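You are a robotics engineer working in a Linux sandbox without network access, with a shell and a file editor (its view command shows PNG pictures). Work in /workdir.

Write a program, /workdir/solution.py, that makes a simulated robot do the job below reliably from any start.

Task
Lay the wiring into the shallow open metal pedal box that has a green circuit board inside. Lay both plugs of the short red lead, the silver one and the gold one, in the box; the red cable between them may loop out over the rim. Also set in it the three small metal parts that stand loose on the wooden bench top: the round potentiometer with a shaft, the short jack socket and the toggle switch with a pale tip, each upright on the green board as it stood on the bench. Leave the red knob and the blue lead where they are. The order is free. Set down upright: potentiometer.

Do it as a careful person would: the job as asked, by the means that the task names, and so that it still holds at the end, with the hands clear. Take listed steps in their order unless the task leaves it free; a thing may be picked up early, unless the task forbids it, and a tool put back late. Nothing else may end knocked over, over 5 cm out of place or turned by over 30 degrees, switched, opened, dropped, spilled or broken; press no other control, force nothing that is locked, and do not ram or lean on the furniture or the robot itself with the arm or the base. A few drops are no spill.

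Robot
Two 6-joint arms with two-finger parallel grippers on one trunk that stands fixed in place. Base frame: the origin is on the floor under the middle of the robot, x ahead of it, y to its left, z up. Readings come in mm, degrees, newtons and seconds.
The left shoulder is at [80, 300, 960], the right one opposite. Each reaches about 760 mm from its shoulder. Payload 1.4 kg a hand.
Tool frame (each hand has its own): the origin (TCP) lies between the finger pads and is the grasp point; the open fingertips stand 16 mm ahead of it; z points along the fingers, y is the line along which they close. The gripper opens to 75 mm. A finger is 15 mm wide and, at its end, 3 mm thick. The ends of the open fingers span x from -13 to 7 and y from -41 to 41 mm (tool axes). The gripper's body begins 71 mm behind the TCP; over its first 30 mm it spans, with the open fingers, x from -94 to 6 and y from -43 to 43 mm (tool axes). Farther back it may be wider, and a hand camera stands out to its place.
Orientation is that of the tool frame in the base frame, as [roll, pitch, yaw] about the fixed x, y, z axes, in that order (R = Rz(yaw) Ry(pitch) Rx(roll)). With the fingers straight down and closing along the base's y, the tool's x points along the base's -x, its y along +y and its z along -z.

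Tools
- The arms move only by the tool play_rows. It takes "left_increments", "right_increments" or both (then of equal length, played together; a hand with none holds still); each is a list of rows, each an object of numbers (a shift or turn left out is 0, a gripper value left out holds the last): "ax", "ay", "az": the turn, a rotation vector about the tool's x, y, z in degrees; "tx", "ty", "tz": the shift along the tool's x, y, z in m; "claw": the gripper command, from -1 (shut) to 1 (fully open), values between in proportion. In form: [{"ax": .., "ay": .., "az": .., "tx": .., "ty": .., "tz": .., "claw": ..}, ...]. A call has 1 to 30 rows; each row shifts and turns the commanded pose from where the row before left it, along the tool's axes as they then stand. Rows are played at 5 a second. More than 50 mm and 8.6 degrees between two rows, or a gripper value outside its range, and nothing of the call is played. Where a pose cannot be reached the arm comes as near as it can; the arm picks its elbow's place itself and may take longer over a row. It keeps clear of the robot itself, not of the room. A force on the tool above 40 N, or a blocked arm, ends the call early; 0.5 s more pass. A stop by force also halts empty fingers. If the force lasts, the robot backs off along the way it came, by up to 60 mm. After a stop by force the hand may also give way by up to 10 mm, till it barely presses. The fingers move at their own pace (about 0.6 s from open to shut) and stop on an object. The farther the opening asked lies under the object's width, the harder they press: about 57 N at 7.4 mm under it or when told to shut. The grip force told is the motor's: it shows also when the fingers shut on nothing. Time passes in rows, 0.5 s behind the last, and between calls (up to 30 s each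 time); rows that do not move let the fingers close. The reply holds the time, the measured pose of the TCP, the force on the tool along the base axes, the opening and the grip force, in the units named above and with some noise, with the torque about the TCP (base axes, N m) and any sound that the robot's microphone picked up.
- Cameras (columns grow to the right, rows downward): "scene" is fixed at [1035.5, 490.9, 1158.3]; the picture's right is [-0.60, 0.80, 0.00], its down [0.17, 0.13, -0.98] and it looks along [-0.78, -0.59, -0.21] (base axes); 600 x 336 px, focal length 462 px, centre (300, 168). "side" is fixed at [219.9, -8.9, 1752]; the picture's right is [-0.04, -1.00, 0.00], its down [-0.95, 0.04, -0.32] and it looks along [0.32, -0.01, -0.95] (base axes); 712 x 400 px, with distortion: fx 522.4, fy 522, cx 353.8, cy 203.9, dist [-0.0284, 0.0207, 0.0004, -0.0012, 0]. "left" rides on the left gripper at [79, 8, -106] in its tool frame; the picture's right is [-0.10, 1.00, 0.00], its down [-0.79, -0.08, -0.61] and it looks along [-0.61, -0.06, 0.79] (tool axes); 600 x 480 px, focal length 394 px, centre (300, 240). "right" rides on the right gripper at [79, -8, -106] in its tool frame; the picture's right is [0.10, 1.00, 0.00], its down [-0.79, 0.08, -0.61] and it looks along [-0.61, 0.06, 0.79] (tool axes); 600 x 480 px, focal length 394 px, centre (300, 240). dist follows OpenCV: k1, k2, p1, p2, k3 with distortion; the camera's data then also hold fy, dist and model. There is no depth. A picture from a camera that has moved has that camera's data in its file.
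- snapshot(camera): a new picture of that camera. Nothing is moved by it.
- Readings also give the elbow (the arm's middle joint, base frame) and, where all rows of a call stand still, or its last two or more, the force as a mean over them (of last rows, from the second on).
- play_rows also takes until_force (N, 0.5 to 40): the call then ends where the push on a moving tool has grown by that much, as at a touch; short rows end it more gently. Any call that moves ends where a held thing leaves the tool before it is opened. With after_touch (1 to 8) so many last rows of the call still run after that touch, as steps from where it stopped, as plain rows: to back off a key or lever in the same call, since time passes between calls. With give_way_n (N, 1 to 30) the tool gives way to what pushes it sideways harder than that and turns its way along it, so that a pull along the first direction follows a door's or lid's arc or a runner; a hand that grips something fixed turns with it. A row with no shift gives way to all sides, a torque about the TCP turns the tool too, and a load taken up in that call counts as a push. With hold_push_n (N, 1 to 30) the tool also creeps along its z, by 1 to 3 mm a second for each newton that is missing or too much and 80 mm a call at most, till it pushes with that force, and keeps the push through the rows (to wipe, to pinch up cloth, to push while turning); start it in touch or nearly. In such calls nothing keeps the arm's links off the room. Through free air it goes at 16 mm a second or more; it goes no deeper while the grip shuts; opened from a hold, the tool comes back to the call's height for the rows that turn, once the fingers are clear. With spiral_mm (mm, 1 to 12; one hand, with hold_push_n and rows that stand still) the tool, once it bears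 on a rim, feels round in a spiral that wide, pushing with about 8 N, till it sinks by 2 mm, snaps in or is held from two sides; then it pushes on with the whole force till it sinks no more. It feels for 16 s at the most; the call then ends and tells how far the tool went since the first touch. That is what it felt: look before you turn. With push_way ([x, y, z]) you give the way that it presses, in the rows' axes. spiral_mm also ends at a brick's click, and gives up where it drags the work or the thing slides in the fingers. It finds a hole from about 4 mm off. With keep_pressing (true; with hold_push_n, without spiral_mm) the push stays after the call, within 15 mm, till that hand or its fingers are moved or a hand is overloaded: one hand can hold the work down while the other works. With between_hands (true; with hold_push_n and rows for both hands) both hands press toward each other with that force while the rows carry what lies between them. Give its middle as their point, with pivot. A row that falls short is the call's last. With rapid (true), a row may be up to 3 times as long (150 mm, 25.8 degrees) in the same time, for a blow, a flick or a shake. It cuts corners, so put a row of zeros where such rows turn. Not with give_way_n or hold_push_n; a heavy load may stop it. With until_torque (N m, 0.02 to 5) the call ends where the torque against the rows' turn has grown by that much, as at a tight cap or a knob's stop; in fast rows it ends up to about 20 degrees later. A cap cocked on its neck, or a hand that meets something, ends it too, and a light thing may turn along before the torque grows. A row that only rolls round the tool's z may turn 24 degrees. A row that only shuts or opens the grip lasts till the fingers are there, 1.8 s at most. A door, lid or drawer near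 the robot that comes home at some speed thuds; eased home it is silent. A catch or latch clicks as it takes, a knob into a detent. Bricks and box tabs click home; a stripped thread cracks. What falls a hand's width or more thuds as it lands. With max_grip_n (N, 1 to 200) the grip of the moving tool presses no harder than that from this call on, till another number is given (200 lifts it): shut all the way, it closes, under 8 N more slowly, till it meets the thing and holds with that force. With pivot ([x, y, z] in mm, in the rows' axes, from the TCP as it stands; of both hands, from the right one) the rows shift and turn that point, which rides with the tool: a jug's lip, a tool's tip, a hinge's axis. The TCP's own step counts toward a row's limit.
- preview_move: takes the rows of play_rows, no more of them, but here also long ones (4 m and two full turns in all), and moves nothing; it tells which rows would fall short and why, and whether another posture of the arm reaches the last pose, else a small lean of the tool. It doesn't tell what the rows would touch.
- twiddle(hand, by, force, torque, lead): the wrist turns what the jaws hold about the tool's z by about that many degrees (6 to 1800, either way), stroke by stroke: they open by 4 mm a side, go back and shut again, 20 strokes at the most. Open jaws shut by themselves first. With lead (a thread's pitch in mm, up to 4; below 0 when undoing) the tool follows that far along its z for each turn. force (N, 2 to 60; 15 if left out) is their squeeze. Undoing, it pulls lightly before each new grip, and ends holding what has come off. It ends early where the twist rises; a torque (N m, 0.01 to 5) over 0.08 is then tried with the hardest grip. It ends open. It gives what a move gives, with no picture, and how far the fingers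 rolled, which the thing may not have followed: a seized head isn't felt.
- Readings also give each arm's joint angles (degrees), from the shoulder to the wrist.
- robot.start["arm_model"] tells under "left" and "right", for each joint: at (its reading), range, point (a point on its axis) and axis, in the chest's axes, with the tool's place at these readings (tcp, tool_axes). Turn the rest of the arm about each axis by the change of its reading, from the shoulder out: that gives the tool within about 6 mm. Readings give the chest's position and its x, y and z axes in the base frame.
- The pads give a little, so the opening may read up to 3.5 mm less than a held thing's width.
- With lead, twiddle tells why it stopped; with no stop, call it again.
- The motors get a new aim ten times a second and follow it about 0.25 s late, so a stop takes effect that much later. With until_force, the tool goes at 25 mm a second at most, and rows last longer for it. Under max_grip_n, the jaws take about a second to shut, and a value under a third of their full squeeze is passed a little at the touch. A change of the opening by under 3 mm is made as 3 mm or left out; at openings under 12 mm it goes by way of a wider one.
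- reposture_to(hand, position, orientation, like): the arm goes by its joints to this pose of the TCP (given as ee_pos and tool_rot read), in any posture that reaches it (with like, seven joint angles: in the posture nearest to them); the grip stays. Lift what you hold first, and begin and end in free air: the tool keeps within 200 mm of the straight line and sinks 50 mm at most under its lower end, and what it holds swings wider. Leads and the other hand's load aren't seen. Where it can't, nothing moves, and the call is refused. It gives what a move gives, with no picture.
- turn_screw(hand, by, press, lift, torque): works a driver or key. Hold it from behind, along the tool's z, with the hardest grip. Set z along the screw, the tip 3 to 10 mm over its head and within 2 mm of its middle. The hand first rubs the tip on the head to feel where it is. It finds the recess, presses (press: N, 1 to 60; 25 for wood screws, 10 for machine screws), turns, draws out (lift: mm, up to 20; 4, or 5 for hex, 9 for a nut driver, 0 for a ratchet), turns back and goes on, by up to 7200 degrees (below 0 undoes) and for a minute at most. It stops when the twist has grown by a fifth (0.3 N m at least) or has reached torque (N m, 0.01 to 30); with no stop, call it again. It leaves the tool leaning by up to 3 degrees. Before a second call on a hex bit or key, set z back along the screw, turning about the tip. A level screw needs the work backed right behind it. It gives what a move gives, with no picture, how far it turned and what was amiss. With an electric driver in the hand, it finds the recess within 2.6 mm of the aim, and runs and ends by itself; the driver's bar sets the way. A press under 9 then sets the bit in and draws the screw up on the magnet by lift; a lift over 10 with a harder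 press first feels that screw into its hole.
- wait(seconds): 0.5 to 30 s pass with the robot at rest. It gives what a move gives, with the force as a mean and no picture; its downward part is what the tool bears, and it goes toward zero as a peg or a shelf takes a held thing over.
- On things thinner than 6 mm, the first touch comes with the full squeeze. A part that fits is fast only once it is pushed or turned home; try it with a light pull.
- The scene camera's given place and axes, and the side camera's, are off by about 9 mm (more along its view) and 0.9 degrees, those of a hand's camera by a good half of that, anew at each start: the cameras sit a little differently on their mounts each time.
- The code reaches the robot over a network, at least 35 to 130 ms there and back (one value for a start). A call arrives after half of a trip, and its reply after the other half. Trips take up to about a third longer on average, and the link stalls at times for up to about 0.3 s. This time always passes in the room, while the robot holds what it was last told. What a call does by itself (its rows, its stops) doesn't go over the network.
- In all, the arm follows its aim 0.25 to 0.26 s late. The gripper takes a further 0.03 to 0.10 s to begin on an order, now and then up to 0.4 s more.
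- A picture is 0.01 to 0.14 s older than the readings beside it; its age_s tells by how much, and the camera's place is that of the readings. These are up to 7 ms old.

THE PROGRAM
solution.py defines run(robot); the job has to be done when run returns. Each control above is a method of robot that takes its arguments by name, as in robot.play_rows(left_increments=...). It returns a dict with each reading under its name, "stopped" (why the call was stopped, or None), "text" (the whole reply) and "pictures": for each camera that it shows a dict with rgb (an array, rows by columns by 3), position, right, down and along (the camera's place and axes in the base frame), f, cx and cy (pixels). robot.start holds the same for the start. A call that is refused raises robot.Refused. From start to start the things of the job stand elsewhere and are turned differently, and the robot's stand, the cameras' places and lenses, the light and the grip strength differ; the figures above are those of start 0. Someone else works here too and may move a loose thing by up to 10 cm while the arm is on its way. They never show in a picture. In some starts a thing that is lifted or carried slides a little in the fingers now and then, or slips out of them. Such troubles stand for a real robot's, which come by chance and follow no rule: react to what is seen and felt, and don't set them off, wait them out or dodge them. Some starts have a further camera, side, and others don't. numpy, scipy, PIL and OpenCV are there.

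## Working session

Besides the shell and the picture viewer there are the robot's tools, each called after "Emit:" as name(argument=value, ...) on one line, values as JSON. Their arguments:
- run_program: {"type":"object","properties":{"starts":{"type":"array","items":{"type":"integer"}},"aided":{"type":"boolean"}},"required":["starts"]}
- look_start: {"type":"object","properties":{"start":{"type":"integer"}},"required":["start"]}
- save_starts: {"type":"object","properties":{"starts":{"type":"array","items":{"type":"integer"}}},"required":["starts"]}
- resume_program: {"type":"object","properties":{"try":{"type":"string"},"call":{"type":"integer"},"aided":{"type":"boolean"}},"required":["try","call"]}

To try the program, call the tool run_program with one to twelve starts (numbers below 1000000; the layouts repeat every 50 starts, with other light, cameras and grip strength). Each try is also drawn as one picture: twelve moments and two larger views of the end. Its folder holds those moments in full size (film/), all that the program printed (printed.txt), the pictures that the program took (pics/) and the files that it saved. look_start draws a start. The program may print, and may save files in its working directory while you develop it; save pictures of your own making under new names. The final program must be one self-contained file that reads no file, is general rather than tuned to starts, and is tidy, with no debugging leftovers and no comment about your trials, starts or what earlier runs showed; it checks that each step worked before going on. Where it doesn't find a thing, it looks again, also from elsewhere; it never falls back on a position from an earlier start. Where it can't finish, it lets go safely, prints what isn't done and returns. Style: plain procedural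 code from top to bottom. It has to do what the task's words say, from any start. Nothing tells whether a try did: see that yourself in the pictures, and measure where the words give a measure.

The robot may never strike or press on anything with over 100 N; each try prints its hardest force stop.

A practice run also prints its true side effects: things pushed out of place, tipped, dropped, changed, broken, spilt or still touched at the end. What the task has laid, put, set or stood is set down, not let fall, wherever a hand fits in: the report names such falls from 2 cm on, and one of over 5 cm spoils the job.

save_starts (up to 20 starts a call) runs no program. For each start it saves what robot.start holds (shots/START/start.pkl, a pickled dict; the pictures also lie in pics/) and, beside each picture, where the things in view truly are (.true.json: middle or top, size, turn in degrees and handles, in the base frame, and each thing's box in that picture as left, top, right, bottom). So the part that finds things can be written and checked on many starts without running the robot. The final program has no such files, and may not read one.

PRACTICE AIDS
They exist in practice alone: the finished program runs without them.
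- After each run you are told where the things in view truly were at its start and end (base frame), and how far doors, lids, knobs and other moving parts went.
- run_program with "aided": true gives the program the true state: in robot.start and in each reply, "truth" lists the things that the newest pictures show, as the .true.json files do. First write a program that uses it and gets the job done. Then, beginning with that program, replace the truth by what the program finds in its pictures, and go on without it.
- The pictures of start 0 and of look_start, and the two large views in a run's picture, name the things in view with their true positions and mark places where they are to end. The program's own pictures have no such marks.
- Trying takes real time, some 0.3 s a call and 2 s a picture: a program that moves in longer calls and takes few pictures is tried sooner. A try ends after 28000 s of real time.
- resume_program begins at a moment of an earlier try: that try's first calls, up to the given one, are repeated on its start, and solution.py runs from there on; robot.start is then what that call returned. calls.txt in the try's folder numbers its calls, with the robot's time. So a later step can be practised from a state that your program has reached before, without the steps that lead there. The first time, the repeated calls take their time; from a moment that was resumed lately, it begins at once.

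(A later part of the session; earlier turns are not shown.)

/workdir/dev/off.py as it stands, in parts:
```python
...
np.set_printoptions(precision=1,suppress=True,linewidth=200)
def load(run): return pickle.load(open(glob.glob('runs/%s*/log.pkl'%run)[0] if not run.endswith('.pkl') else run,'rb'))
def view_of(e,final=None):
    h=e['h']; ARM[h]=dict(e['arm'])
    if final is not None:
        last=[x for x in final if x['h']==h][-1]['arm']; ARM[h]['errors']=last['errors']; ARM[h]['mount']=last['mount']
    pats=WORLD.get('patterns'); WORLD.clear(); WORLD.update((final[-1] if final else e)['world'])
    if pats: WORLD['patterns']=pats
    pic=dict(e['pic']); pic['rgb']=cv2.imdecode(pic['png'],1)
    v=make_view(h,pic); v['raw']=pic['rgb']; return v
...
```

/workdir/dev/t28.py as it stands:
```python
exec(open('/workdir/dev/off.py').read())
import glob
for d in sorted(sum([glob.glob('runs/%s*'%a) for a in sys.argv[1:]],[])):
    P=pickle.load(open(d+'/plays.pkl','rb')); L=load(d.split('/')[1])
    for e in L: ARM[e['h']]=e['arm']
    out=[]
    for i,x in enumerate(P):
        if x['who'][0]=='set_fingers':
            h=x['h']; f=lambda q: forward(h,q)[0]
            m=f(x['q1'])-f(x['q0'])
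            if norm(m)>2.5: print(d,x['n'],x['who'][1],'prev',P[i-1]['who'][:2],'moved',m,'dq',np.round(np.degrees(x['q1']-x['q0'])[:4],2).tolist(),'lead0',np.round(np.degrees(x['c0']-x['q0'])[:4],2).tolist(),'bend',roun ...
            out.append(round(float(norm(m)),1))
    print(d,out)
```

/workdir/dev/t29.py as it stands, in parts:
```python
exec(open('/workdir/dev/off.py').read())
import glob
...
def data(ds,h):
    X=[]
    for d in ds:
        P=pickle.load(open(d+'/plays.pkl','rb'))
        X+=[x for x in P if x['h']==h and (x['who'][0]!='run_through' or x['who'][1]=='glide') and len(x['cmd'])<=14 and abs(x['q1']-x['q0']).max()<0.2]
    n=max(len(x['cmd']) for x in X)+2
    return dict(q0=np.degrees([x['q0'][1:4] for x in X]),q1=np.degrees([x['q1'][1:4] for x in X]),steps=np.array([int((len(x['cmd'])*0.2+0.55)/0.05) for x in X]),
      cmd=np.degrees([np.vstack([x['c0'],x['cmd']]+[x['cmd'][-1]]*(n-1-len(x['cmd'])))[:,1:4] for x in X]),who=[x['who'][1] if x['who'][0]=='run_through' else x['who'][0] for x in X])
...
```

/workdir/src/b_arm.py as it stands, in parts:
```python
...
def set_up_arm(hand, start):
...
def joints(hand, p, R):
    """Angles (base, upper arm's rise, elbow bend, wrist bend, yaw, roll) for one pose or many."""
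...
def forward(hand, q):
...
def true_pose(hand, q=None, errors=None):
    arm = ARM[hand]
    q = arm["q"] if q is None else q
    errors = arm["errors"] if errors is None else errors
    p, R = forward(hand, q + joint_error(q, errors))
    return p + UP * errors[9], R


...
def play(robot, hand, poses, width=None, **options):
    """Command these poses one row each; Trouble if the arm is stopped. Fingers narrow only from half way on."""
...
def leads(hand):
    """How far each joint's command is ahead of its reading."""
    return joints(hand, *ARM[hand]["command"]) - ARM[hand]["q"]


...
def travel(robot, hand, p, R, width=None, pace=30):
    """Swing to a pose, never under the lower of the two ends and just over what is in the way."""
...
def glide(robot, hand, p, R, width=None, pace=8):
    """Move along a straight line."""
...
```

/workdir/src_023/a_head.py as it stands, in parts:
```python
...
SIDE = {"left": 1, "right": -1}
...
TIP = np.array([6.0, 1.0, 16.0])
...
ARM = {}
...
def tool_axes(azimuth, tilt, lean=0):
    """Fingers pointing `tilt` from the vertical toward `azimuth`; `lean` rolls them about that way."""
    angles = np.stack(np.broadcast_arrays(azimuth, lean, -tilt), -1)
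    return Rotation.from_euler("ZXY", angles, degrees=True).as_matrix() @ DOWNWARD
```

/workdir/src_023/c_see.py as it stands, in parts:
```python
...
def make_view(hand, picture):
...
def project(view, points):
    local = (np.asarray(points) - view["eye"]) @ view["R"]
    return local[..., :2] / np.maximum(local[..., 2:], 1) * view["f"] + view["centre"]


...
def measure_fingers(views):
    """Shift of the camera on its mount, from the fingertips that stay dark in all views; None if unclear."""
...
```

```bash
cd /workdir && cat > dev/t30.py <<'P'
exec(open('/workdir/dev/off.py').read())
import glob
np.set_printoptions(precision=2,linewidth=200)
ds=sorted(sum([glob.glob('runs/%s*'%a) for a in sys.argv[1:]],[]))
X=[]
for d in ds:
    X+=[x for x in pickle.load(open(d+'/plays.pkl','rb')) if (x['who'][0]!='run_through' or x['who'][1]=='glide')]
E=np.degrees([x['cmd'][-1]-x['q1'] for x in X]); D=np.degrees([x['q1']-x['q0'] for x in X]); Q=np.degrees([x['q1'] for x in X]); E0=np.degrees([x['c0']-x['q0'] for x in X])
who=np.array([x['who'][1] if x['who'][0]=='run_through' else x['who'][0] for x in X])
W,H=480,400; im=np.full((2*H,3*W,3),255,np.uint8)
def plot(k,x,y,col,title,sx=90,sy=70):
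    ox,oy=k%3*W+W//2,k//3*H+H//2
    for g in (-2,-1,0,1,2):
        cv2.line(im,(ox+g*sx,oy-H//2),(ox+g*sx,oy+H//2),(200,200,200) if g else (0,0,0)); cv2.line(im,(ox-W//2,oy+g*sy),(ox+W//2,oy+g*sy),(200,200,200) if g else (0,0,0))
    for a,b,c in zip(x,y,col): cv2.circle(im,(int(ox+a*sx),int(oy-b*sy)),2,c,-1)
    cv2.putText(im,title,(ox-W//2+5,oy-H//2+15),0,0.5,(0,0,0))
C=lambda d:[(0,0,255) if v>0.25 else (255,0,0) if v<-0.25 else (0,170,0) for v in d]
plot(0,E[:,1],E[:,2],C(D[:,2]),'x lead sh, y lead elb; colour d elb')
plot(1,E[:,2],E[:,3],C(D[:,3]),'x lead elb, y lead wr; colour d wr')
plot(2,E[:,2],E[:,1],C(D[:,1]),'x lead elb, y lead sh; colour d sh')
plot(3,(Q[:,2]-60)/25,E[:,2],C(D[:,2]),'x bend, y lead elb')
plot(4,(Q[:,2]-60)/25,E[:,1],C(D[:,1]),'x bend, y lead sh')
plot(5,np.clip(D[:,0],-2.4,2.4),E[:,0],C(D[:,0]),'x d base, y lead base')
cv2.imwrite('m.png',im)
for j in (1,2,3):
    m=abs(D[:,j])>0.3; A=np.c_[np.delete(E[:,1:4],j-1,1),np.sign(D[:,j]),np.ones(len(E))][m]
    c=np.linalg.lstsq(A,E[m,j],rcond=None)[0]; print(j,m.sum(),c,np.std(A@c-E[m,j]))
P
python dev/t30.py 024
```

```text
1 173 [ 0.38 -0.05  0.78  0.22] 0.21858381651636785
2 185 [ 0.14 -0.96  0.04 -0.17] 0.4149749256463085
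3 208 [-0.06 -0.56  0.06 -0.13] 0.3277766951160586
```

View /workdir/m.png

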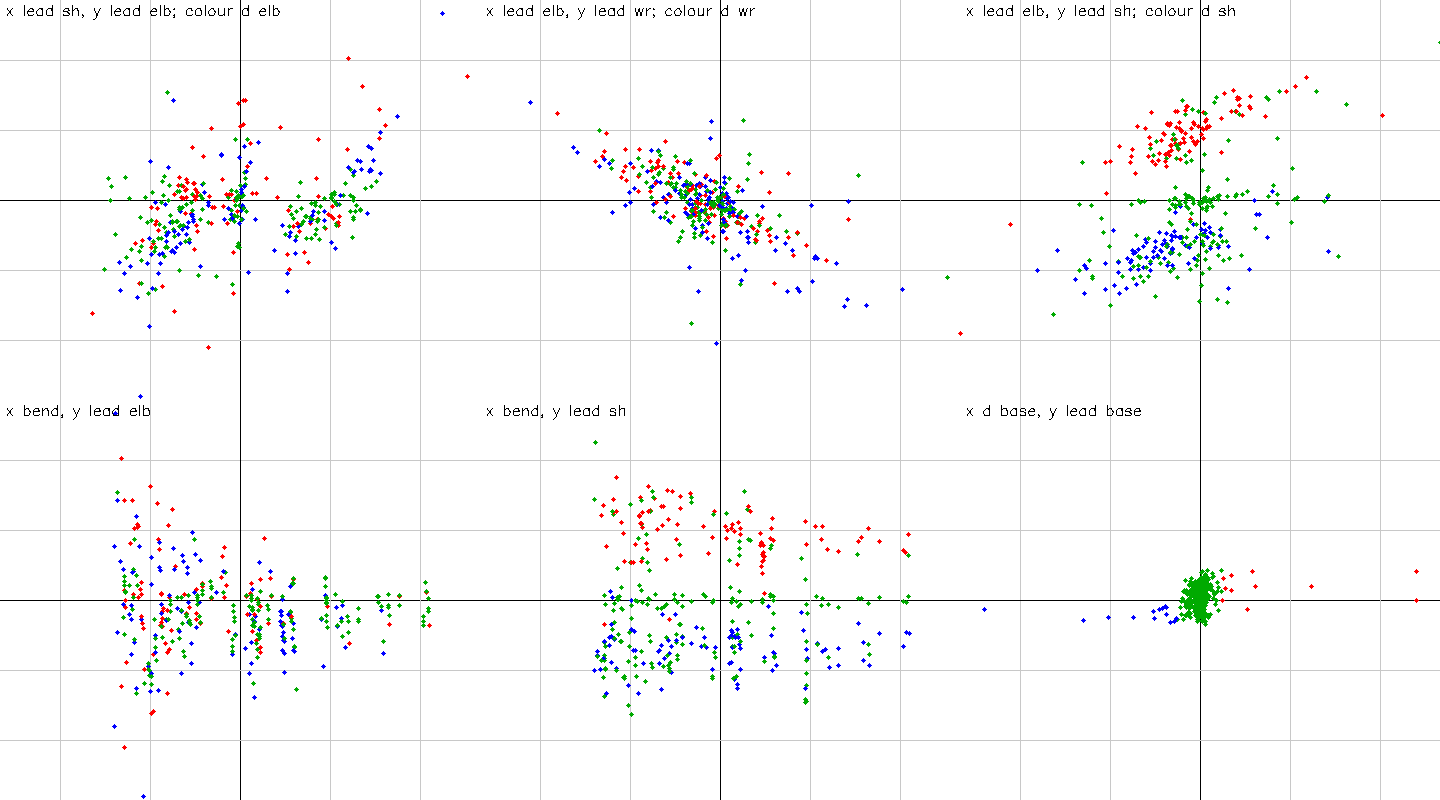

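```bash
cd /workdir && ls runs/024_start61; sed -n 45,54p runs/024_start61/calls.txt | cut -c1-600; ls dev/e*.py; grep -ln "joint angles" dev/*.py; ls runs/00*/ | head -60
```

```text
calls.txt
film
film.png
log.pkl
notes.txt
pics
plays.pkl
printed.txt
solution.py
45 77.3 s snapshot
46 80.5 s play_rows
47 80.6 s snapshot
48 83.3 s play_rows
49 84.5 s play_rows
50 84.5 s snapshot
51 87.2 s play_rows
52 88.8 s play_rows
53 91.2 s play_rows
54 93.6 s play_rows
dev/e2.py
dev/e3.py
dev/e4.py
dev/e5.py
dev/e6.py
dev/e7.py
dev/e8.py
dev/e9.py
dev/ends.py
dev/lib0.py
dev/t_arm.py
dev/t_cal.py
runs/003_start0/:
calls.txt
film
film.png
log.pkl
pics
printed.txt
solution.py

runs/004_start0/:
calls.txt
film
film.png
log.pkl
pics
printed.txt
solution.py

runs/005_start0/:
calls.txt
film
film.png
log.pkl
pics
printed.txt
solution.py

runs/005_start14/:
calls.txt
film
film.png
log.pkl
pics
printed.txt
solution.py

runs/005_start22/:
calls.txt
film
film.png
log.pkl
pics
printed.txt
solution.py

runs/006_start0/:
calls.txt
film
film.png
notes.txt
pics
printed.txt
solution.py

runs/007_start0/:
calls.txt
film
film.png
log.pkl
pics
```

```bash
cd /workdir && cat > dev/e10.py <<'P'

np.set_printoptions(precision=2,suppress=True,linewidth=220)
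def note(*a): pass
def run(robot):
    for hand in SIDE: set_up_arm(hand,robot.start); make_view(hand,robot.start["pictures"][hand])
    h='left'; last={}
    orig=robot.play_rows
    class W:
        Refused=robot.Refused
        def play_rows(s,**k):
            r=orig(**k); last['r']=r; return r
    w=W()
    def show(tag):
        r=last['r']; print(tag,'pos',np.array(r[h+'_ee_pos']),'rot',np.array(r[h+'_tool_rot']),'J',np.array(r[h+'_joint angles'])[[0,1,3,4,5,6]],'ik',np.degrees(ARM[h]['q'][:4]),'lead',np.degrees(leads(h)[:4]),'elbow',r[h+'_elbow'])
    p,R=true_pose(h); glide(w,h,p+[0,0,110],R,pace=25)
    for x in (690,560):
        travel(w,h,np.array([x,250,1010.]),tool_axes(0,36)); show('travel')
        glide(w,h,np.array([x,250,975.]),tool_axes(0,36),pace=5); show('glide')
        for i in range(3): play(w,h,[ARM[h]['command']]*2); show('still')
        for i in range(3): play(w,h,[forward(h,joints(h,*ARM[h]['command'])+np.radians([0,-0.25,0,0,0,0]))]*2); show('sh-')
        for i in range(6): play(w,h,[forward(h,joints(h,*ARM[h]['command'])+np.radians([0,0.4,0,0,0,0]))]*2); show('sh+')
        for i in range(4): play(w,h,[forward(h,joints(h,*ARM[h]['command'])+np.radians([0,0,0.4,0,0,0]))]*2); show('el+')
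        for i in range(4): play(w,h,[forward(h,joints(h,*ARM[h]['command'])+np.radians([0,0,-0.4,0,0,0]))]*2); show('el-')
        for i in range(3): play(w,h,[forward(h,joints(h,*ARM[h]['command'])+np.radians([0,0,0,0.4,0,0]))]*2); show('wr+')
        for i in range(3): play(w,h,[forward(h,joints(h,*ARM[h]['command'])+np.radians([0,0,0,-0.4,0,0]))]*2); show('wr-')
        play(w,h,[ARM[h]['command']]*4,0); show('shut'); play(w,h,[ARM[h]['command']]*4,40); show('open')
P
cat src/a_head.py src/b_arm.py src/c_see.py src/d_find.py src/e_plan.py src/f_job.py dev/e10.py > solution.py
```

```text
(no output)
```

Emit:
run_program(starts=[61], aided=true)

```text
start 61: the program ran to its end; ended at 71 s after 61 calls; force stops 0; side effects: none; picture: runs/025_start61/film.png
truly, at the start (base frame, mm): red lead silver plug middle [463.0, -235.0, 867.0], turned -90.0 degrees; open pedal chassis middle [603.0, -80.0, 880.0], turned -86.0 degrees; red lead gold plug middle [463.0, -295.0, 867.0], turned 90.0 degrees; potentiometer middle [583.0, 105.0, 875.0], turned 142.0 degrees; spare jack middle [611.0, 165.0, 868.0], turned -84.0 degrees; spare toggle middle [638.0, 126.0, 880.0], turned -143.0 degrees; blue lead silver plug middle [463.0, -375.0, 867.0], turned -90.0 degrees; spare knob middle [470.0, 180.0, 867.0], turned 90.0 degrees; blue lead gold plug middle [463.0, -435.0, 867.0], turned 90.0 degrees; red lead middle [575.0, -259.0, 864.0]; blue lead middle [575.0, -399.0, 864.0]; rechargeable battery middle [500.0, -555.0, 889.0], turned -90.0 degrees; guitar lead silver plug middle [681.0, -207.0, 867.0], turned 151.0 degrees; rechargeable battery middle [500.0, -585.0, 889.0], turned -90.0 degrees; battery holder middle [500.0, -600.0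, 871.0], turned -90.0 degrees; rechargeable battery middle [500.0, -615.0, 889.0], turned -90.0 degrees
truly, at the end (base frame, mm): red lead silver plug middle [463.0, -235.0, 867.0], turned -90.0 degrees; open pedal chassis middle [603.0, -80.0, 880.0], turned -86.0 degrees; red lead gold plug middle [463.0, -295.0, 867.0], turned 90.0 degrees; potentiometer middle [583.0, 105.0, 875.0], turned 142.0 degrees; spare jack middle [611.0, 165.0, 868.0], turned -84.0 degrees; spare toggle middle [638.0, 126.0, 880.0], turned -143.0 degrees; blue lead silver plug middle [463.0, -375.0, 867.0], turned -90.0 degrees; blue lead gold plug middle [463.0, -435.0, 867.0], turned 90.0 degrees; spare knob middle [470.0, 180.0, 867.0], turned 90.0 degrees; red lead middle [575.0, -259.0, 864.0]; blue lead middle [575.0, -399.0, 864.0]; rechargeable battery middle [500.0, -555.0, 889.0], turned -90.0 degrees; guitar lead silver plug middle [681.0, -207.0, 867.0], turned 151.0 degrees; rechargeable battery middle [500.0, -585.0, 889.0], turned -90.0 degrees; polishing cloth middle [735.0, 460.0, 863.0], its own corners [[680.0, 526.0, 863.0], [690.0, 387.0, 863.0], [790.0, 394.0, 863.0], [780.0, 533.0, 863.0]], 100% lying open; electric guitar middle [838.0, 424.0, 888.0], turned -90.0 degrees
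truly, parts that move: guitar sixth string slides from 0 (shut) to 3 (open) mm: -0 at the start, -0 to -0 on the way, -0 at the end; guitar fifth string slides from 0 (shut) to 3 (open) mm: -0 at the start, -0 to -0 on the way, -0 at the end; guitar fourth string slides from 0 (shut) to 3 (open) mm: -0 at the start, -0 to -0 on the way, -0 at the end
97.1]
el+ pos [555.4 250.4 983.9] rot [-179.9   36.9 -179.8] J [ 6.6 26.4 76.  41.  93.9  5.4] ik [-6.54 63.66 62.27 54.67] lead [-0.1   0.48  0.25 -0.11] elbow [196.1, 284.0, 1197.1]
el+ pos [554.8 250.5 982. ] rot [-179.9   36.7 -179.9] J [ 6.5 26.4 76.3 40.8 93.9  5.4] ik [-6.51 63.63 62.58 54.52] lead [-0.13  0.5   0.34  0.03] elbow [196.1, 284.0, 1197.1]
el- pos [555.1 250.5 982.2] rot [-179.9   36.8 -179.8] J [ 6.5 26.3 76.3 40.7 93.9  5.4] ik [-6.53 63.65 62.6  54.43] lead [-0.12  0.49 -0.08  0.13] elbow [196.1, 284.0, 1197.1]
el- pos [556.2 250.6 985.8] rot [-179.9   37.1 -179.8] J [ 6.5 26.3 75.7 41.  93.9  5.4] ik [-6.51 63.64 61.91 54.82] lead [-0.13  0.49  0.21 -0.26] elbow [196.1, 284.0, 1197.1]
el- pos [556.8 250.5 986.5] rot [-179.8   37.2 -179.8] J [ 6.5 26.4 75.5 41.1 93.9  5.4] ik [-6.48 63.59 61.72 54.84] lead [-0.16  0.54 -0.   -0.28] elbow [196.1, 284.0, 1197.1]
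el- pos [558.9 250.5 988.7] rot [-179.7   37.9 -179.7] J [ 6.5 26.2 75.5 40.5 93.9  5.4] ik [-6.46 63.73 61.73 54.26] lead [-0.19  0.41 -0.41  0.29] elbow [196.1, 285.0, 1197.1]
wr+ pos [557.1 250.3 988.8] rot [-179.8   37.5 -179.8] J [ 6.6 26.3 75.3 41.2 93.9  5.4] ik [-6.52 63.78 61.6  54.85] lead [-0.13  0.36 -0.28  0.11] elbow [196.2, 284.0, 1197.0]
wr+ pos [557.  250.5 988.9] rot [-179.8   37.5 -179.8] J [ 6.5 26.2 75.3 41.1 93.9  5.4] ik [-6.49 63.81 61.62 54.86] lead [-0.15  0.33 -0.3   0.5 ] elbow [196.2, 284.0, 1197.0]
wr+ pos [555.4 250.4 988.2] rot [-179.9   37.  -179.8] J [ 6.6 26.3 75.3 41.6 93.9  5.4] ik [-6.54 63.72 61.43 55.47] lead [-0.1   0.42 -0.11  0.29] elbow [196.2, 284.0, 1197.0]
wr- pos [556.2 250.5 988.5] rot [-179.8   37.2 -179.8] J [ 6.5 26.2 75.3 41.4 93.9  5.4] ik [-6.49 63.72 61.46 55.24] lead [-0.16  0.41 -0.14  0.12] elbow [196.2, 284.0, 1197.0]
wr- pos [556.3 250.4 988.7] rot [-179.8   37.3 -179.8] J [ 6.5 26.3 75.2 41.4 93.9  5.4] ik [-6.51 63.79 61.55 55.11] lead [-0.14  0.35 -0.23 -0.15] elbow [196.2, 284.0, 1197.0]
wr- pos [559.5 250.1 990.6] rot [-179.7   38.1 -179.7] J [ 6.5 26.2 75.2 40.7 93.9  5.4] ik [-6.51 63.74 61.41 54.4 ] lead [-0.14  0.39 -0.09  0.15] elbow [196.2, 284.0, 1197.0]
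shut pos [559.1 249.9 990.5] rot [-179.7   38.  -179.7] J [ 6.5 26.2 75.1 40.8 93.9  5.4] ik [-6.54 63.74 61.38 54.53] lead [-0.11  0.39 -0.06  0.03] elbow [196.2, 284.0, 1197.0]
open pos [559.4 249.9 990.8] rot [-179.7   38.1 -179.7] J [ 6.5 26.2 75.2 40.7 93.9  5.4] ik [-6.54 63.76 61.39 54.44] lead [-0.11  0.38 -0.07  0.11] elbow [196.2, 284.0, 1197.0]
```

```bash
cd /workdir && sed -e 's/ elbow.*//' runs/025_start61/printed.txt
```

```text
travel pos [638.4 255.6 990.3] rot [-179.9   36.8  179.8] J [ 4.9 58.9 18.3 66.1 92.7  3.7] ik [-4.86 31.12  4.57 79.83] lead [-0.3  -3.04 -4.12  1.6 ]
glide pos [652.4 253.7 961.1] rot [-180.    36.6  179.9] J [ 5.  62.4 18.5 62.6 92.9  3.9] ik [-4.98 26.99  3.49 76.99] lead [-0.19 -2.08 -3.04  1.27]
still pos [652.5 253.6 961.1] rot [-180.    36.6  179.9] J [ 5.  62.4 18.5 62.6 92.9  3.9] ik [-4.99 26.58  2.68 77.4 ] lead [-0.18 -1.68 -2.23  0.86]
still pos [652.5 253.6 961.1] rot [-180.    36.6  179.9] J [ 5.  62.4 18.5 62.6 92.9  3.9] ik [-4.99 26.58  2.68 77.4 ] lead [-0.18 -1.68 -2.23  0.86]
still pos [652.5 253.6 961.1] rot [-180.    36.6  179.9] J [ 5.  62.4 18.5 62.6 92.9  3.9] ik [-4.99 26.58  2.68 77.4 ] lead [-0.18 -1.68 -2.23  0.86]
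sh- pos [652.4 253.3 945.9] rot [179.9  35.5 179.8] J [ 5.  61.4 23.8 59.5 92.9  3.9] ik [-5.01 28.45  9.62 73.43] lead [-0.15 -3.79 -9.17  4.83]
sh- pos [654.3 253.4 954.9] rot [-179.9   36.4 -179.9] J [ 5.  63.5 17.6 62.6 93.   4.1] ik [-4.98 26.37  3.68 76.39] lead [-0.19 -1.96 -3.23  1.87]
sh- pos [650.7 253.7 936.4] rot [179.8  34.1 180. ] J [ 5.  63.1 21.9 60.9 93.   4.2] ik [-5.   26.61  7.66 74.97] lead [-0.16 -2.45 -7.21  3.29]
sh+ pos [656.1 253.2 962.4] rot [-179.9   37.5 -179.8] J [ 5.  63.2 17.  62.4 93.   4.1] ik [-5.03 26.46  2.53 76.54] lead [-0.14 -1.9  -2.08  1.72]
sh+ pos [651.7 253.3 947.4] rot [ 179.9   35.3 -180. ] J [ 5.  62.8 20.4 61.6 93.   4.2] ik [-5.04 27.37  7.03 75.15] lead [-0.13 -2.41 -6.58  3.11]
sh+ pos [657.3 252.7 969.7] rot [-179.7   38.5 -179.7] J [ 5.1 63.  16.1 62.5 93.   4.2] ik [-5.05 27.27  2.85 76.02] lead [-0.12 -1.91 -2.4   2.24]
sh+ pos [654.1 253.  971. ] rot [-179.7   38.  -179.8] J [ 5.  63.1 15.3 63.7 93.   4.2] ik [-5.02 28.29  4.32 76.06] lead [-0.15 -2.53 -3.87  2.21]
sh+ pos [654.7 252.9 972.6] rot [-179.7   38.2 -179.8] J [ 5.1 63.1 14.9 63.8 93.   4.2] ik [-5.03 26.3   0.   78.19] lead [-0.14 -0.14  0.45  0.07]
sh+ pos [654.2 253.2 980.1] rot [-179.8   38.9 -179.7] J [ 5.1 62.5 14.6 64.  93.1  4.2] ik [-5.06 27.06  0.   78.27] lead [-0.1  -0.5   0.45 -0.01]
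el+ pos [653.7 253.5 977.8] rot [-179.8   38.5 -179.8] J [ 5.1 63.2 13.7 64.7 93.1  4.2] ik [-5.01 26.86  0.   78.46] lead [-0.15 -0.31  0.85 -0.2 ]
el+ pos [650.4 253.7 957.2] rot [ 179.8   35.7 -179.9] J [ 5.  64.5 14.8 65.1 93.1  4.2] ik [-5.06 24.98  0.   79.41] lead [-0.11  1.57  1.25 -1.15]
el+ pos [651.1 253.8 959.7] rot [ 179.9   36.3 -179.9] J [ 5.1 62.3 18.9 62.7 93.1  4.2] ik [-5.03 28.07  5.87 76.02] lead [-0.14 -1.51 -4.22  2.25]
el+ pos [652.6 254.1 969.6] rot [-180.    37.5 -179.8] J [ 5.  62.2 17.3 63.2 93.1  4.2] ik [-4.99 27.63  3.11 77.14] lead [-0.17 -1.07 -1.06  1.12]
el- pos [652.2 253.5 971.9] rot [-179.9   37.7 -179.8] J [ 5.1 62.4 16.3 63.7 93.1  4.1] ik [-5.04 28.46  4.3  76.57] lead [-0.13 -1.91 -2.65  1.69]
el- pos [652.9 253.  973.1] rot [-179.9   37.9 -179.8] J [ 5.1 62.5 16.  63.7 93.1  4.2] ik [-5.09 26.85  0.84 78.22] lead [-0.08 -0.29  0.41  0.04]
el- pos [654.  252.7 975.5] rot [-179.9   38.4 -179.8] J [ 5.1 62.7 15.2 63.8 93.1  4.1] ik [-5.12 27.48  1.77 77.43] lead [-0.04 -0.92 -0.92  0.83]
el- pos [655.4 252.8 981.6] rot [-179.7   39.3 -179.7] J [ 5.1 62.4 14.7 63.7 93.1  4.2] ik [-5.08 27.14  0.   77.94] lead [-0.09 -0.58  0.45  0.32]
wr+ pos [653.3 253.  980.4] rot [-179.8   38.8 -179.8] J [ 5.1 62.9 13.7 64.8 93.1  4.2] ik [-5.08 28.8   3.41 76.7 ] lead [-0.09 -2.24 -2.96  1.96]
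wr+ pos [649.1 253.2 965.2] rot [179.9  36.3 180. ] J [ 5.1 63.9 14.3 65.6 93.1  4.2] ik [-5.1  26.75  1.86 78.71] lead [-0.07 -0.2  -1.41  0.35]
wr+ pos [647.6 253.6 957.8] rot [ 179.8   35.2 -180. ] J [ 5.1 64.  15.3 65.5 93.1  4.2] ik [-5.07 25.17  0.   80.09] lead [-0.1   1.38  0.45 -0.63]
wr- pos [649.4 254.3 962.9] rot [ 179.9   36.1 -179.9] J [ 5.  63.2 16.3 64.6 93.1  4.1] ik [-4.98 26.16  1.14 79.04] lead [-0.18  0.4  -0.69  0.02]
wr- pos [652.7 253.1 975. ] rot [-179.9   38.1 -179.8] J [ 5.1 62.7 15.1 64.2 93.1  4.2] ik [-5.09 28.2   3.2  77.01] lead [-0.08 -1.65 -2.75  1.65]
wr- pos [653.2 252.9 972.8] rot [-179.9   37.9 -179.8] J [ 5.1 63.1 14.7 64.3 93.1  4.2] ik [-5.1  26.39  0.   78.61] lead [-0.07  0.16  0.45 -0.35]
shut pos [654.  252.9 976.9] rot [-179.8   38.5 -179.8] J [ 5.1 62.6 15.1 63.9 93.1  4.2] ik [-5.07 26.76  0.   78.36] lead [-0.09 -0.2   0.45 -0.1 ]
open pos [654.  252.9 976.9] rot [-179.8   38.5 -179.8] J [ 5.1 62.4 15.4 63.8 93.1  4.2] ik [-5.07 26.76  0.   78.36] lead [-0.09 -0.2   0.45 -0.1 ]
travel pos [ 560.4  250.9 1009.8] rot [179.9  36.4 179.9] J [ 6.4 28.8 66.3 48.8 93.9  5.1] ik [-6.41 61.3  52.64 62.43] lead [-0.23  0.43 -0.47  0.51]
glide pos [560.  250.7 975.7] rot [179.9  36.1 179.8] J [ 6.5 28.2 74.9 41.  93.9  5.1] ik [-6.42 61.82 61.07 54.81] lead [-0.23  0.67  0.25 -0.25]
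still pos [560.  250.7 975.7] rot [179.9  36.1 179.8] J [ 6.5 28.2 74.9 41.  93.9  5.1] ik [-6.42 61.82 61.07 54.81] lead [-0.23  0.67  0.25 -0.25]
still pos [560.  250.7 975.7] rot [179.9  36.1 179.8] J [ 6.5 28.2 74.9 41.  93.9  5.1] ik [-6.42 61.82 61.07 54.81] lead [-0.23  0.67  0.25 -0.25]
still pos [560.  250.6 975.7] rot [179.9  36.1 179.8] J [ 6.5 28.1 74.9 41.  93.9  5.1] ik [-6.43 61.81 61.07 54.81] lead [-0.21  0.67  0.25 -0.26]
sh- pos [560.2 250.4 974.3] rot [180.   36.1 179.9] J [ 6.4 28.2 75.2 40.7 93.7  5.1] ik [-6.43 61.77 61.32 54.51] lead [-0.21  0.47  0.    0.04]
sh- pos [559.4 250.5 974.4] rot [179.9  35.9 179.8] J [ 6.5 28.2 75.  41.  93.8  5.1] ik [-6.44 61.77 61.22 54.82] lead [-0.2   0.22  0.1  -0.27]
sh- pos [559.4 250.5 974.3] rot [179.9  35.9 179.8] J [ 6.5 28.2 75.1 41.  93.8  5.1] ik [-6.44 61.77 61.24 54.8 ] lead [-0.2  -0.03  0.08 -0.24]
sh+ pos [559.3 250.1 974.8] rot [179.9  36.  179.8] J [ 6.5 28.1 75.1 41.  93.8  5.1] ik [-6.5  61.88 61.33 54.72] lead [-0.14  0.26 -0.01 -0.17]
sh+ pos [559.9 250.3 975. ] rot [179.9  36.1 179.8] J [ 6.5 28.2 75.1 40.9 93.8  5.1] ik [-6.47 61.83 61.25 54.65] lead [-0.17  0.71  0.07 -0.09]
sh+ pos [560.3 250.  978. ] rot [-180.    36.7  179.9] J [ 6.5 27.8 75.2 40.5 93.8  5.1] ik [-6.5  62.29 61.51 54.25] lead [-0.14  0.65 -0.19  0.31]
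sh+ pos [560.1 250.5 979.3] rot [-180.    36.7  179.9] J [ 6.5 27.6 75.2 40.6 93.8  5.1] ik [-6.44 62.35 61.3  54.51] lead [-0.2   0.99  0.02  0.04]
sh+ pos [559.3 250.3 984.3] rot [-179.8   37.3 -179.8] J [ 6.5 27.  75.2 40.7 93.9  5.4] ik [-6.47 63.09 61.52 54.44] lead [-0.17  0.65 -0.2   0.12]
sh+ pos [559.6 250.5 988.4] rot [-179.7   37.9 -179.7] J [ 6.5 26.5 75.3 40.5 93.9  5.4] ik [-6.45 63.56 61.55 54.27] lead [-0.2   0.57 -0.23  0.28]
el+ pos [557.7 250.3 986.7] rot [-179.8   37.4 -179.8] J [ 6.5 26.5 75.4 40.9 93.9  5.4] ik [-6.5  63.56 61.71 54.62] lead [-0.14  0.58  0.01 -0.06]
el+ pos [556.6 250.5 984.6] rot [-179.9   37.2 -179.8] J [ 6.5 26.4 76.  40.6 93.9  5.4] ik [-6.52 63.64 62.23 54.4 ] lead [-0.12  0.49 -0.11  0.16]
el+ pos [555.4 250.4 983.9] rot [-179.9   36.9 -179.8] J [ 6.6 26.4 76.  41.  93.9  5.4] ik [-6.54 63.66 62.27 54.67] lead [-0.1   0.48  0.25 -0.11]
el+ pos [554.8 250.5 982. ] rot [-179.9   36.7 -179.9] J [ 6.5 26.4 76.3 40.8 93.9  5.4] ik [-6.51 63.63 62.58 54.52] lead [-0.13  0.5   0.34  0.03]
el- pos [555.1 250.5 982.2] rot [-179.9   36.8 -179.8] J [ 6.5 26.3 76.3 40.7 93.9  5.4] ik [-6.53 63.65 62.6  54.43] lead [-0.12  0.49 -0.08  0.13]
el- pos [556.2 250.6 985.8] rot [-179.9   37.1 -179.8] J [ 6.5 26.3 75.7 41.  93.9  5.4] ik [-6.51 63.64 61.91 54.82] lead [-0.13  0.49  0.21 -0.26]
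el- pos [556.8 250.5 986.5] rot [-179.8   37.2 -179.8] J [ 6.5 26.4 75.5 41.1 93.9  5.4] ik [-6.48 63.59 61.72 54.84] lead [-0.16  0.54 -0.   -0.28]
el- pos [558.9 250.5 988.7] rot [-179.7   37.9 -179.7] J [ 6.5 26.2 75.5 40.5 93.9  5.4] ik [-6.46 63.73 61.73 54.26] lead [-0.19  0.41 -0.41  0.29]
wr+ pos [557.1 250.3 988.8] rot [-179.8   37.5 -179.8] J [ 6.6 26.3 75.3 41.2 93.9  5.4] ik [-6.52 63.78 61.6  54.85] lead [-0.13  0.36 -0.28  0.11]
wr+ pos [557.  250.5 988.9] rot [-179.8   37.5 -179.8] J [ 6.5 26.2 75.3 41.1 93.9  5.4] ik [-6.49 63.81 61.62 54.86] lead [-0.15  0.33 -0.3   0.5 ]
wr+ pos [555.4 250.4 988.2] rot [-179.9   37.  -179.8] J [ 6.6 26.3 75.3 41.6 93.9  5.4] ik [-6.54 63.72 61.43 55.47] lead [-0.1   0.42 -0.11  0.29]
wr- pos [556.2 250.5 988.5] rot [-179.8   37.2 -179.8] J [ 6.5 26.2 75.3 41.4 93.9  5.4] ik [-6.49 63.72 61.46 55.24] lead [-0.16  0.41 -0.14  0.12]
wr- pos [556.3 250.4 988.7] rot [-179.8   37.3 -179.8] J [ 6.5 26.3 75.2 41.4 93.9  5.4] ik [-6.51 63.79 61.55 55.11] lead [-0.14  0.35 -0.23 -0.15]
wr- pos [559.5 250.1 990.6] rot [-179.7   38.1 -179.7] J [ 6.5 26.2 75.2 40.7 93.9  5.4] ik [-6.51 63.74 61.41 54.4 ] lead [-0.14  0.39 -0.09  0.15]
shut pos [559.1 249.9 990.5] rot [-179.7   38.  -179.7] J [ 6.5 26.2 75.1 40.8 93.9  5.4] ik [-6.54 63.74 61.38 54.53] lead [-0.11  0.39 -0.06  0.03]
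open pos [559.4 249.9 990.8] rot [-179.7   38.1 -179.7] J [ 6.5 26.2 75.2 40.7 93.9  5.4] ik [-6.54 63.76 61.39 54.44] lead [-0.11  0.38 -0.07  0.11]
```

```bash
cd /workdir && ls runs/*/plays.pkl; for r in 021_start80 022_start51; do grep -A9 "^def set_fingers" runs/$r/solution.py; done; python dev/t28.py 022 2>&1 | cut -c1-220
```

```text
runs/014_start1/plays.pkl
runs/014_start2/plays.pkl
runs/014_start3/plays.pkl
runs/014_start4/plays.pkl
runs/014_start5/plays.pkl
runs/014_start6/plays.pkl
runs/015_start0/plays.pkl
runs/015_start1/plays.pkl
runs/015_start3/plays.pkl
runs/015_start6/plays.pkl
runs/016_start12/plays.pkl
runs/016_start13/plays.pkl
runs/016_start14/plays.pkl
runs/016_start17/plays.pkl
runs/016_start3/plays.pkl
runs/016_start5/plays.pkl
runs/017_start10/plays.pkl
runs/017_start11/plays.pkl
runs/017_start15/plays.pkl
runs/017_start16/plays.pkl
runs/017_start8/plays.pkl
runs/017_start9/plays.pkl
runs/018_start18/plays.pkl
runs/018_start20/plays.pkl
runs/018_start21/plays.pkl
runs/018_start22/plays.pkl
runs/018_start23/plays.pkl
runs/018_start24/plays.pkl
runs/019_start25/plays.pkl
runs/019_start26/plays.pkl
runs/019_start27/plays.pkl
runs/019_start29/plays.pkl
runs/019_start50/plays.pkl
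runs/019_start52/plays.pkl
runs/021_start30/plays.pkl
runs/021_start80/plays.pkl
runs/022_start30/plays.pkl
runs/022_start51/plays.pkl
runs/022_start53/plays.pkl
runs/022_start54/plays.pkl
runs/022_start56/plays.pkl
runs/022_start75/plays.pkl
runs/023_start30/plays.pkl
runs/023_start54/plays.pkl
runs/023_start58/plays.pkl
runs/023_start59/plays.pkl
runs/023_start60/plays.pkl
runs/023_start75/plays.pkl
runs/024_start104/plays.pkl
runs/024_start125/plays.pkl
runs/024_start58/plays.pkl
runs/024_start61/plays.pkl
runs/024_start62/plays.pkl
runs/024_start63/plays.pkl
def set_fingers(robot, hand, width, **options):
    """Work the fingers with the arm at rest; their opening afterwards tells what they hold."""
    for attempt in range(2):
        try:
            return play(robot, hand, [ARM[hand]["command"]] * 3, width, **options)
        except Trouble:
            continue


def park(robot, hand):
def set_fingers(robot, hand, width, **options):
    """Work the fingers with the arm at rest; their opening afterwards tells what they hold."""
    for attempt in range(2):
        try:
            return play(robot, hand, [ARM[hand]["command"]] * 3, width, **options)
        except Trouble:
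            continue


def park(robot, hand):
runs/022_start30 55 pick_up prev ['settle', 'pick_up'] moved [ 0.2 -0.  -3.5] dq [0.05, -0.04, 0.73, -0.81] lead0 [0.12, -0.01, 0.9, -0.66] bend 27
runs/022_start30 208 let_go prev ['touch_down', 'set_down'] moved [-0.1  2.6  1.4] dq [0.13, 0.01, -0.13, -0.19] lead0 [-0.2, 0.14, 1.18, -0.37] bend 46
runs/022_start30 [1.4, 1.6, 3.5, 1.5, 2.0, 0.9, 1.6, 1.4, 2.1, 0.5, 1.3, 0.1, 0.7, 0.7, 1.0, 3.0, 0.9, 1.1]
runs/022_start51 140 let_go prev ['touch_down', 'set_down'] moved [0.1 2.4 1. ] dq [0.15, -0.09, -0.27, -0.08] lead0 [-0.09, -0.03, 0.17, -0.51] bend 42
runs/022_start51 [1.3, 0.4, 1.3, 0.4, 0.9, 1.8, 0.6, 1.0, 2.1, 2.6]
runs/022_start53 [1.4, 1.4, 1.5, 0.9, 0.2, 1.2, 1.7, 0.8, 0.6, 0.6]
runs/022_start54 [0.9, 0.4, 0.2, 0.3, 1.7, 0.9, 0.8, 0.9, 0.5, 0.1, 1.3, 0.1, 1.0, 1.4, 0.4, 1.1]
runs/022_start56 53 let_go prev ['touch_down', 'set_down'] moved [-0.6  1.  -3.3] dq [0.03, -0.01, 0.7, -0.58] lead0 [0.11, -0.45, 0.74, -0.49] bend 68
runs/022_start56 86 pick_up prev ['settle', 'pick_up'] moved [ 0.3 -0.4 -5.8] dq [-0.03, -0.55, 0.14, -0.39] lead0 [-0.1, -1.51, -0.93, 0.28] bend 33
runs/022_start56 [1.7, 3.5, 0.3, 1.3, 5.8, 0.4, 0.6, 1.6, 0.9, 2.0]
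runs/022_start75 94 pick_up prev ['settle', 'pick_up'] moved [ 0.1 -0.3 -3.8] dq [-0.03, -0.49, -0.24, 0.05] lead0 [0.07, -0.78, -0.12, 0.1] bend 39
runs/022_start75 211 pick_up prev ['settle', 'pick_up'] moved [-1.  -0.3 -2.7] dq [-0.03, -0.05, 0.52, -0.45] lead0 [0.09, -0.51, 0.52, -0.79] bend 83
runs/022_start75 302 pick_up prev ['settle', 'pick_up'] moved [ 3.3 -0.8 -1.3] dq [-0.08, -0.07, 0.45, -1.31] lead0 [-0.18, -1.6, 0.16, -1.06] bend 35
runs/022_start75 [0.5, 0.3, 2.0, 0.8, 3.8, 1.8, 1.8, 0.6, 2.9, 0.2, 0.2, 0.2, 1.7, 1.5, 3.6, 1.5]
```

```bash
cd /workdir && cat dev/off.py; grep -h calibrated runs/0{16,17,18,19,22,23,24}*/notes.txt | awk '{print $3,$4,$5,$6}' | grep -v " 4 5 " ; cat > dev/t31.py <<'P'
exec(open('/workdir/dev/off.py').read())
L=load(sys.argv[1]); h=sys.argv[2]
E=[e for e in L if e['h']==h and 'calibrate' in e['tag']]
V=[view_of(e) for e in E][1:]
ims=[]
for n in (4,len(V)):
    b=np.max([v['rgb'] for v in V[:n]],axis=(0,3)); ims.append(cv2.cvtColor(np.clip(b*1.5,0,255).astype(np.uint8),cv2.COLOR_GRAY2BGR)); print(n,V[n-1]['width'],measure_fingers(V[:n]))
ims.append(V[0]['raw'][:,:,::-1].copy())
v=V[-1]; tips=np.array([[TIP[0], s*(v['width']/2+TIP[1]),TIP[2]] for s in (-1,1)])
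for im in ims:
    for t in project(dict(v,eye=v['offset'],R=v['axes']),tips): cv2.rectangle(im,tuple(np.int32(t-45)),tuple(np.int32(t+45)),(0,0,255))
cv2.imwrite('m.png',np.hstack(ims))
P
python dev/t31.py 024_start61 right
```

```text
# offline helpers: load the source and logs
import pickle,sys,cv2,numpy as np,glob,os
os.chdir('/workdir')
G=globals()
for f in sorted(glob.glob('src/[a-x]_*.py')): exec(compile(open(f).read(),f,'exec'),G)
np.set_printoptions(precision=1,suppress=True,linewidth=200)
def load(run): return pickle.load(open(glob.glob('runs/%s*/log.pkl'%run)[0] if not run.endswith('.pkl') else run,'rb'))
def view_of(e,final=None):
    h=e['h']; ARM[h]=dict(e['arm'])
    if final is not None:
        last=[x for x in final if x['h']==h][-1]['arm']; ARM[h]['errors']=last['errors']; ARM[h]['mount']=last['mount']
    pats=WORLD.get('patterns'); WORLD.clear(); WORLD.update((final[-1] if final else e)['world'])
    if pats: WORLD['patterns']=pats
    pic=dict(e['pic']); pic['rgb']=cv2.imdecode(pic['png'],1)
    v=make_view(h,pic); v['raw']=pic['rgb']; return v
def crop(v,centre,half,size=600,draw=None):
    """upright crop around a world point with polylines"""
    c=project(v,centre); s=size/(2*half)
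    M=np.array([[-s,0,size/2+s*c[0]],[0,-s,size/2+s*c[1]]])
    im=cv2.warpAffine(v['raw'],M,(size,size),flags=cv2.INTER_CUBIC)[...,::-1].copy()
    for pts,col in draw or []:
        px=project(v,np.asarray(pts,float))@M[:,:2].T+M[:,2]
        if len(px)==1: cv2.circle(im,tuple(np.round(px[0]).astype(int)),2,col,-1)
        else: cv2.polylines(im,[np.round(px*16).astype(np.int32)],False,col,1,cv2.LINE_AA,4)
    return im
def sheet(ims,cols,name='m.png'):
    ims=list(ims)
    while len(ims)%cols: ims.append(ims[0]*0)
    cv2.imwrite('/workdir/'+name,np.vstack([np.hstack(ims[i:i+cols]) for i in range(0,len(ims),cols)]))
def label(im,t,row=0):
    cv2.putText(im,t,(4,14+14*row),0,.42,(0,255,255),1); return im
def rect(p,R,hx,hy,z): return [p+R@[a*hx,b*hy,z] for a,b in((1,1),(1,-1),(-1,-1),(-1,1),(1,1))]
right 4 4 [-8.5
left 5 6 [-3.7
right 4 4 [-1.3
right 4 4 [-3.9
right 4 4 [-1.7
left 7 8 [-6.6
right 10 11 None
4 75.0 None
10 75.0 None
```

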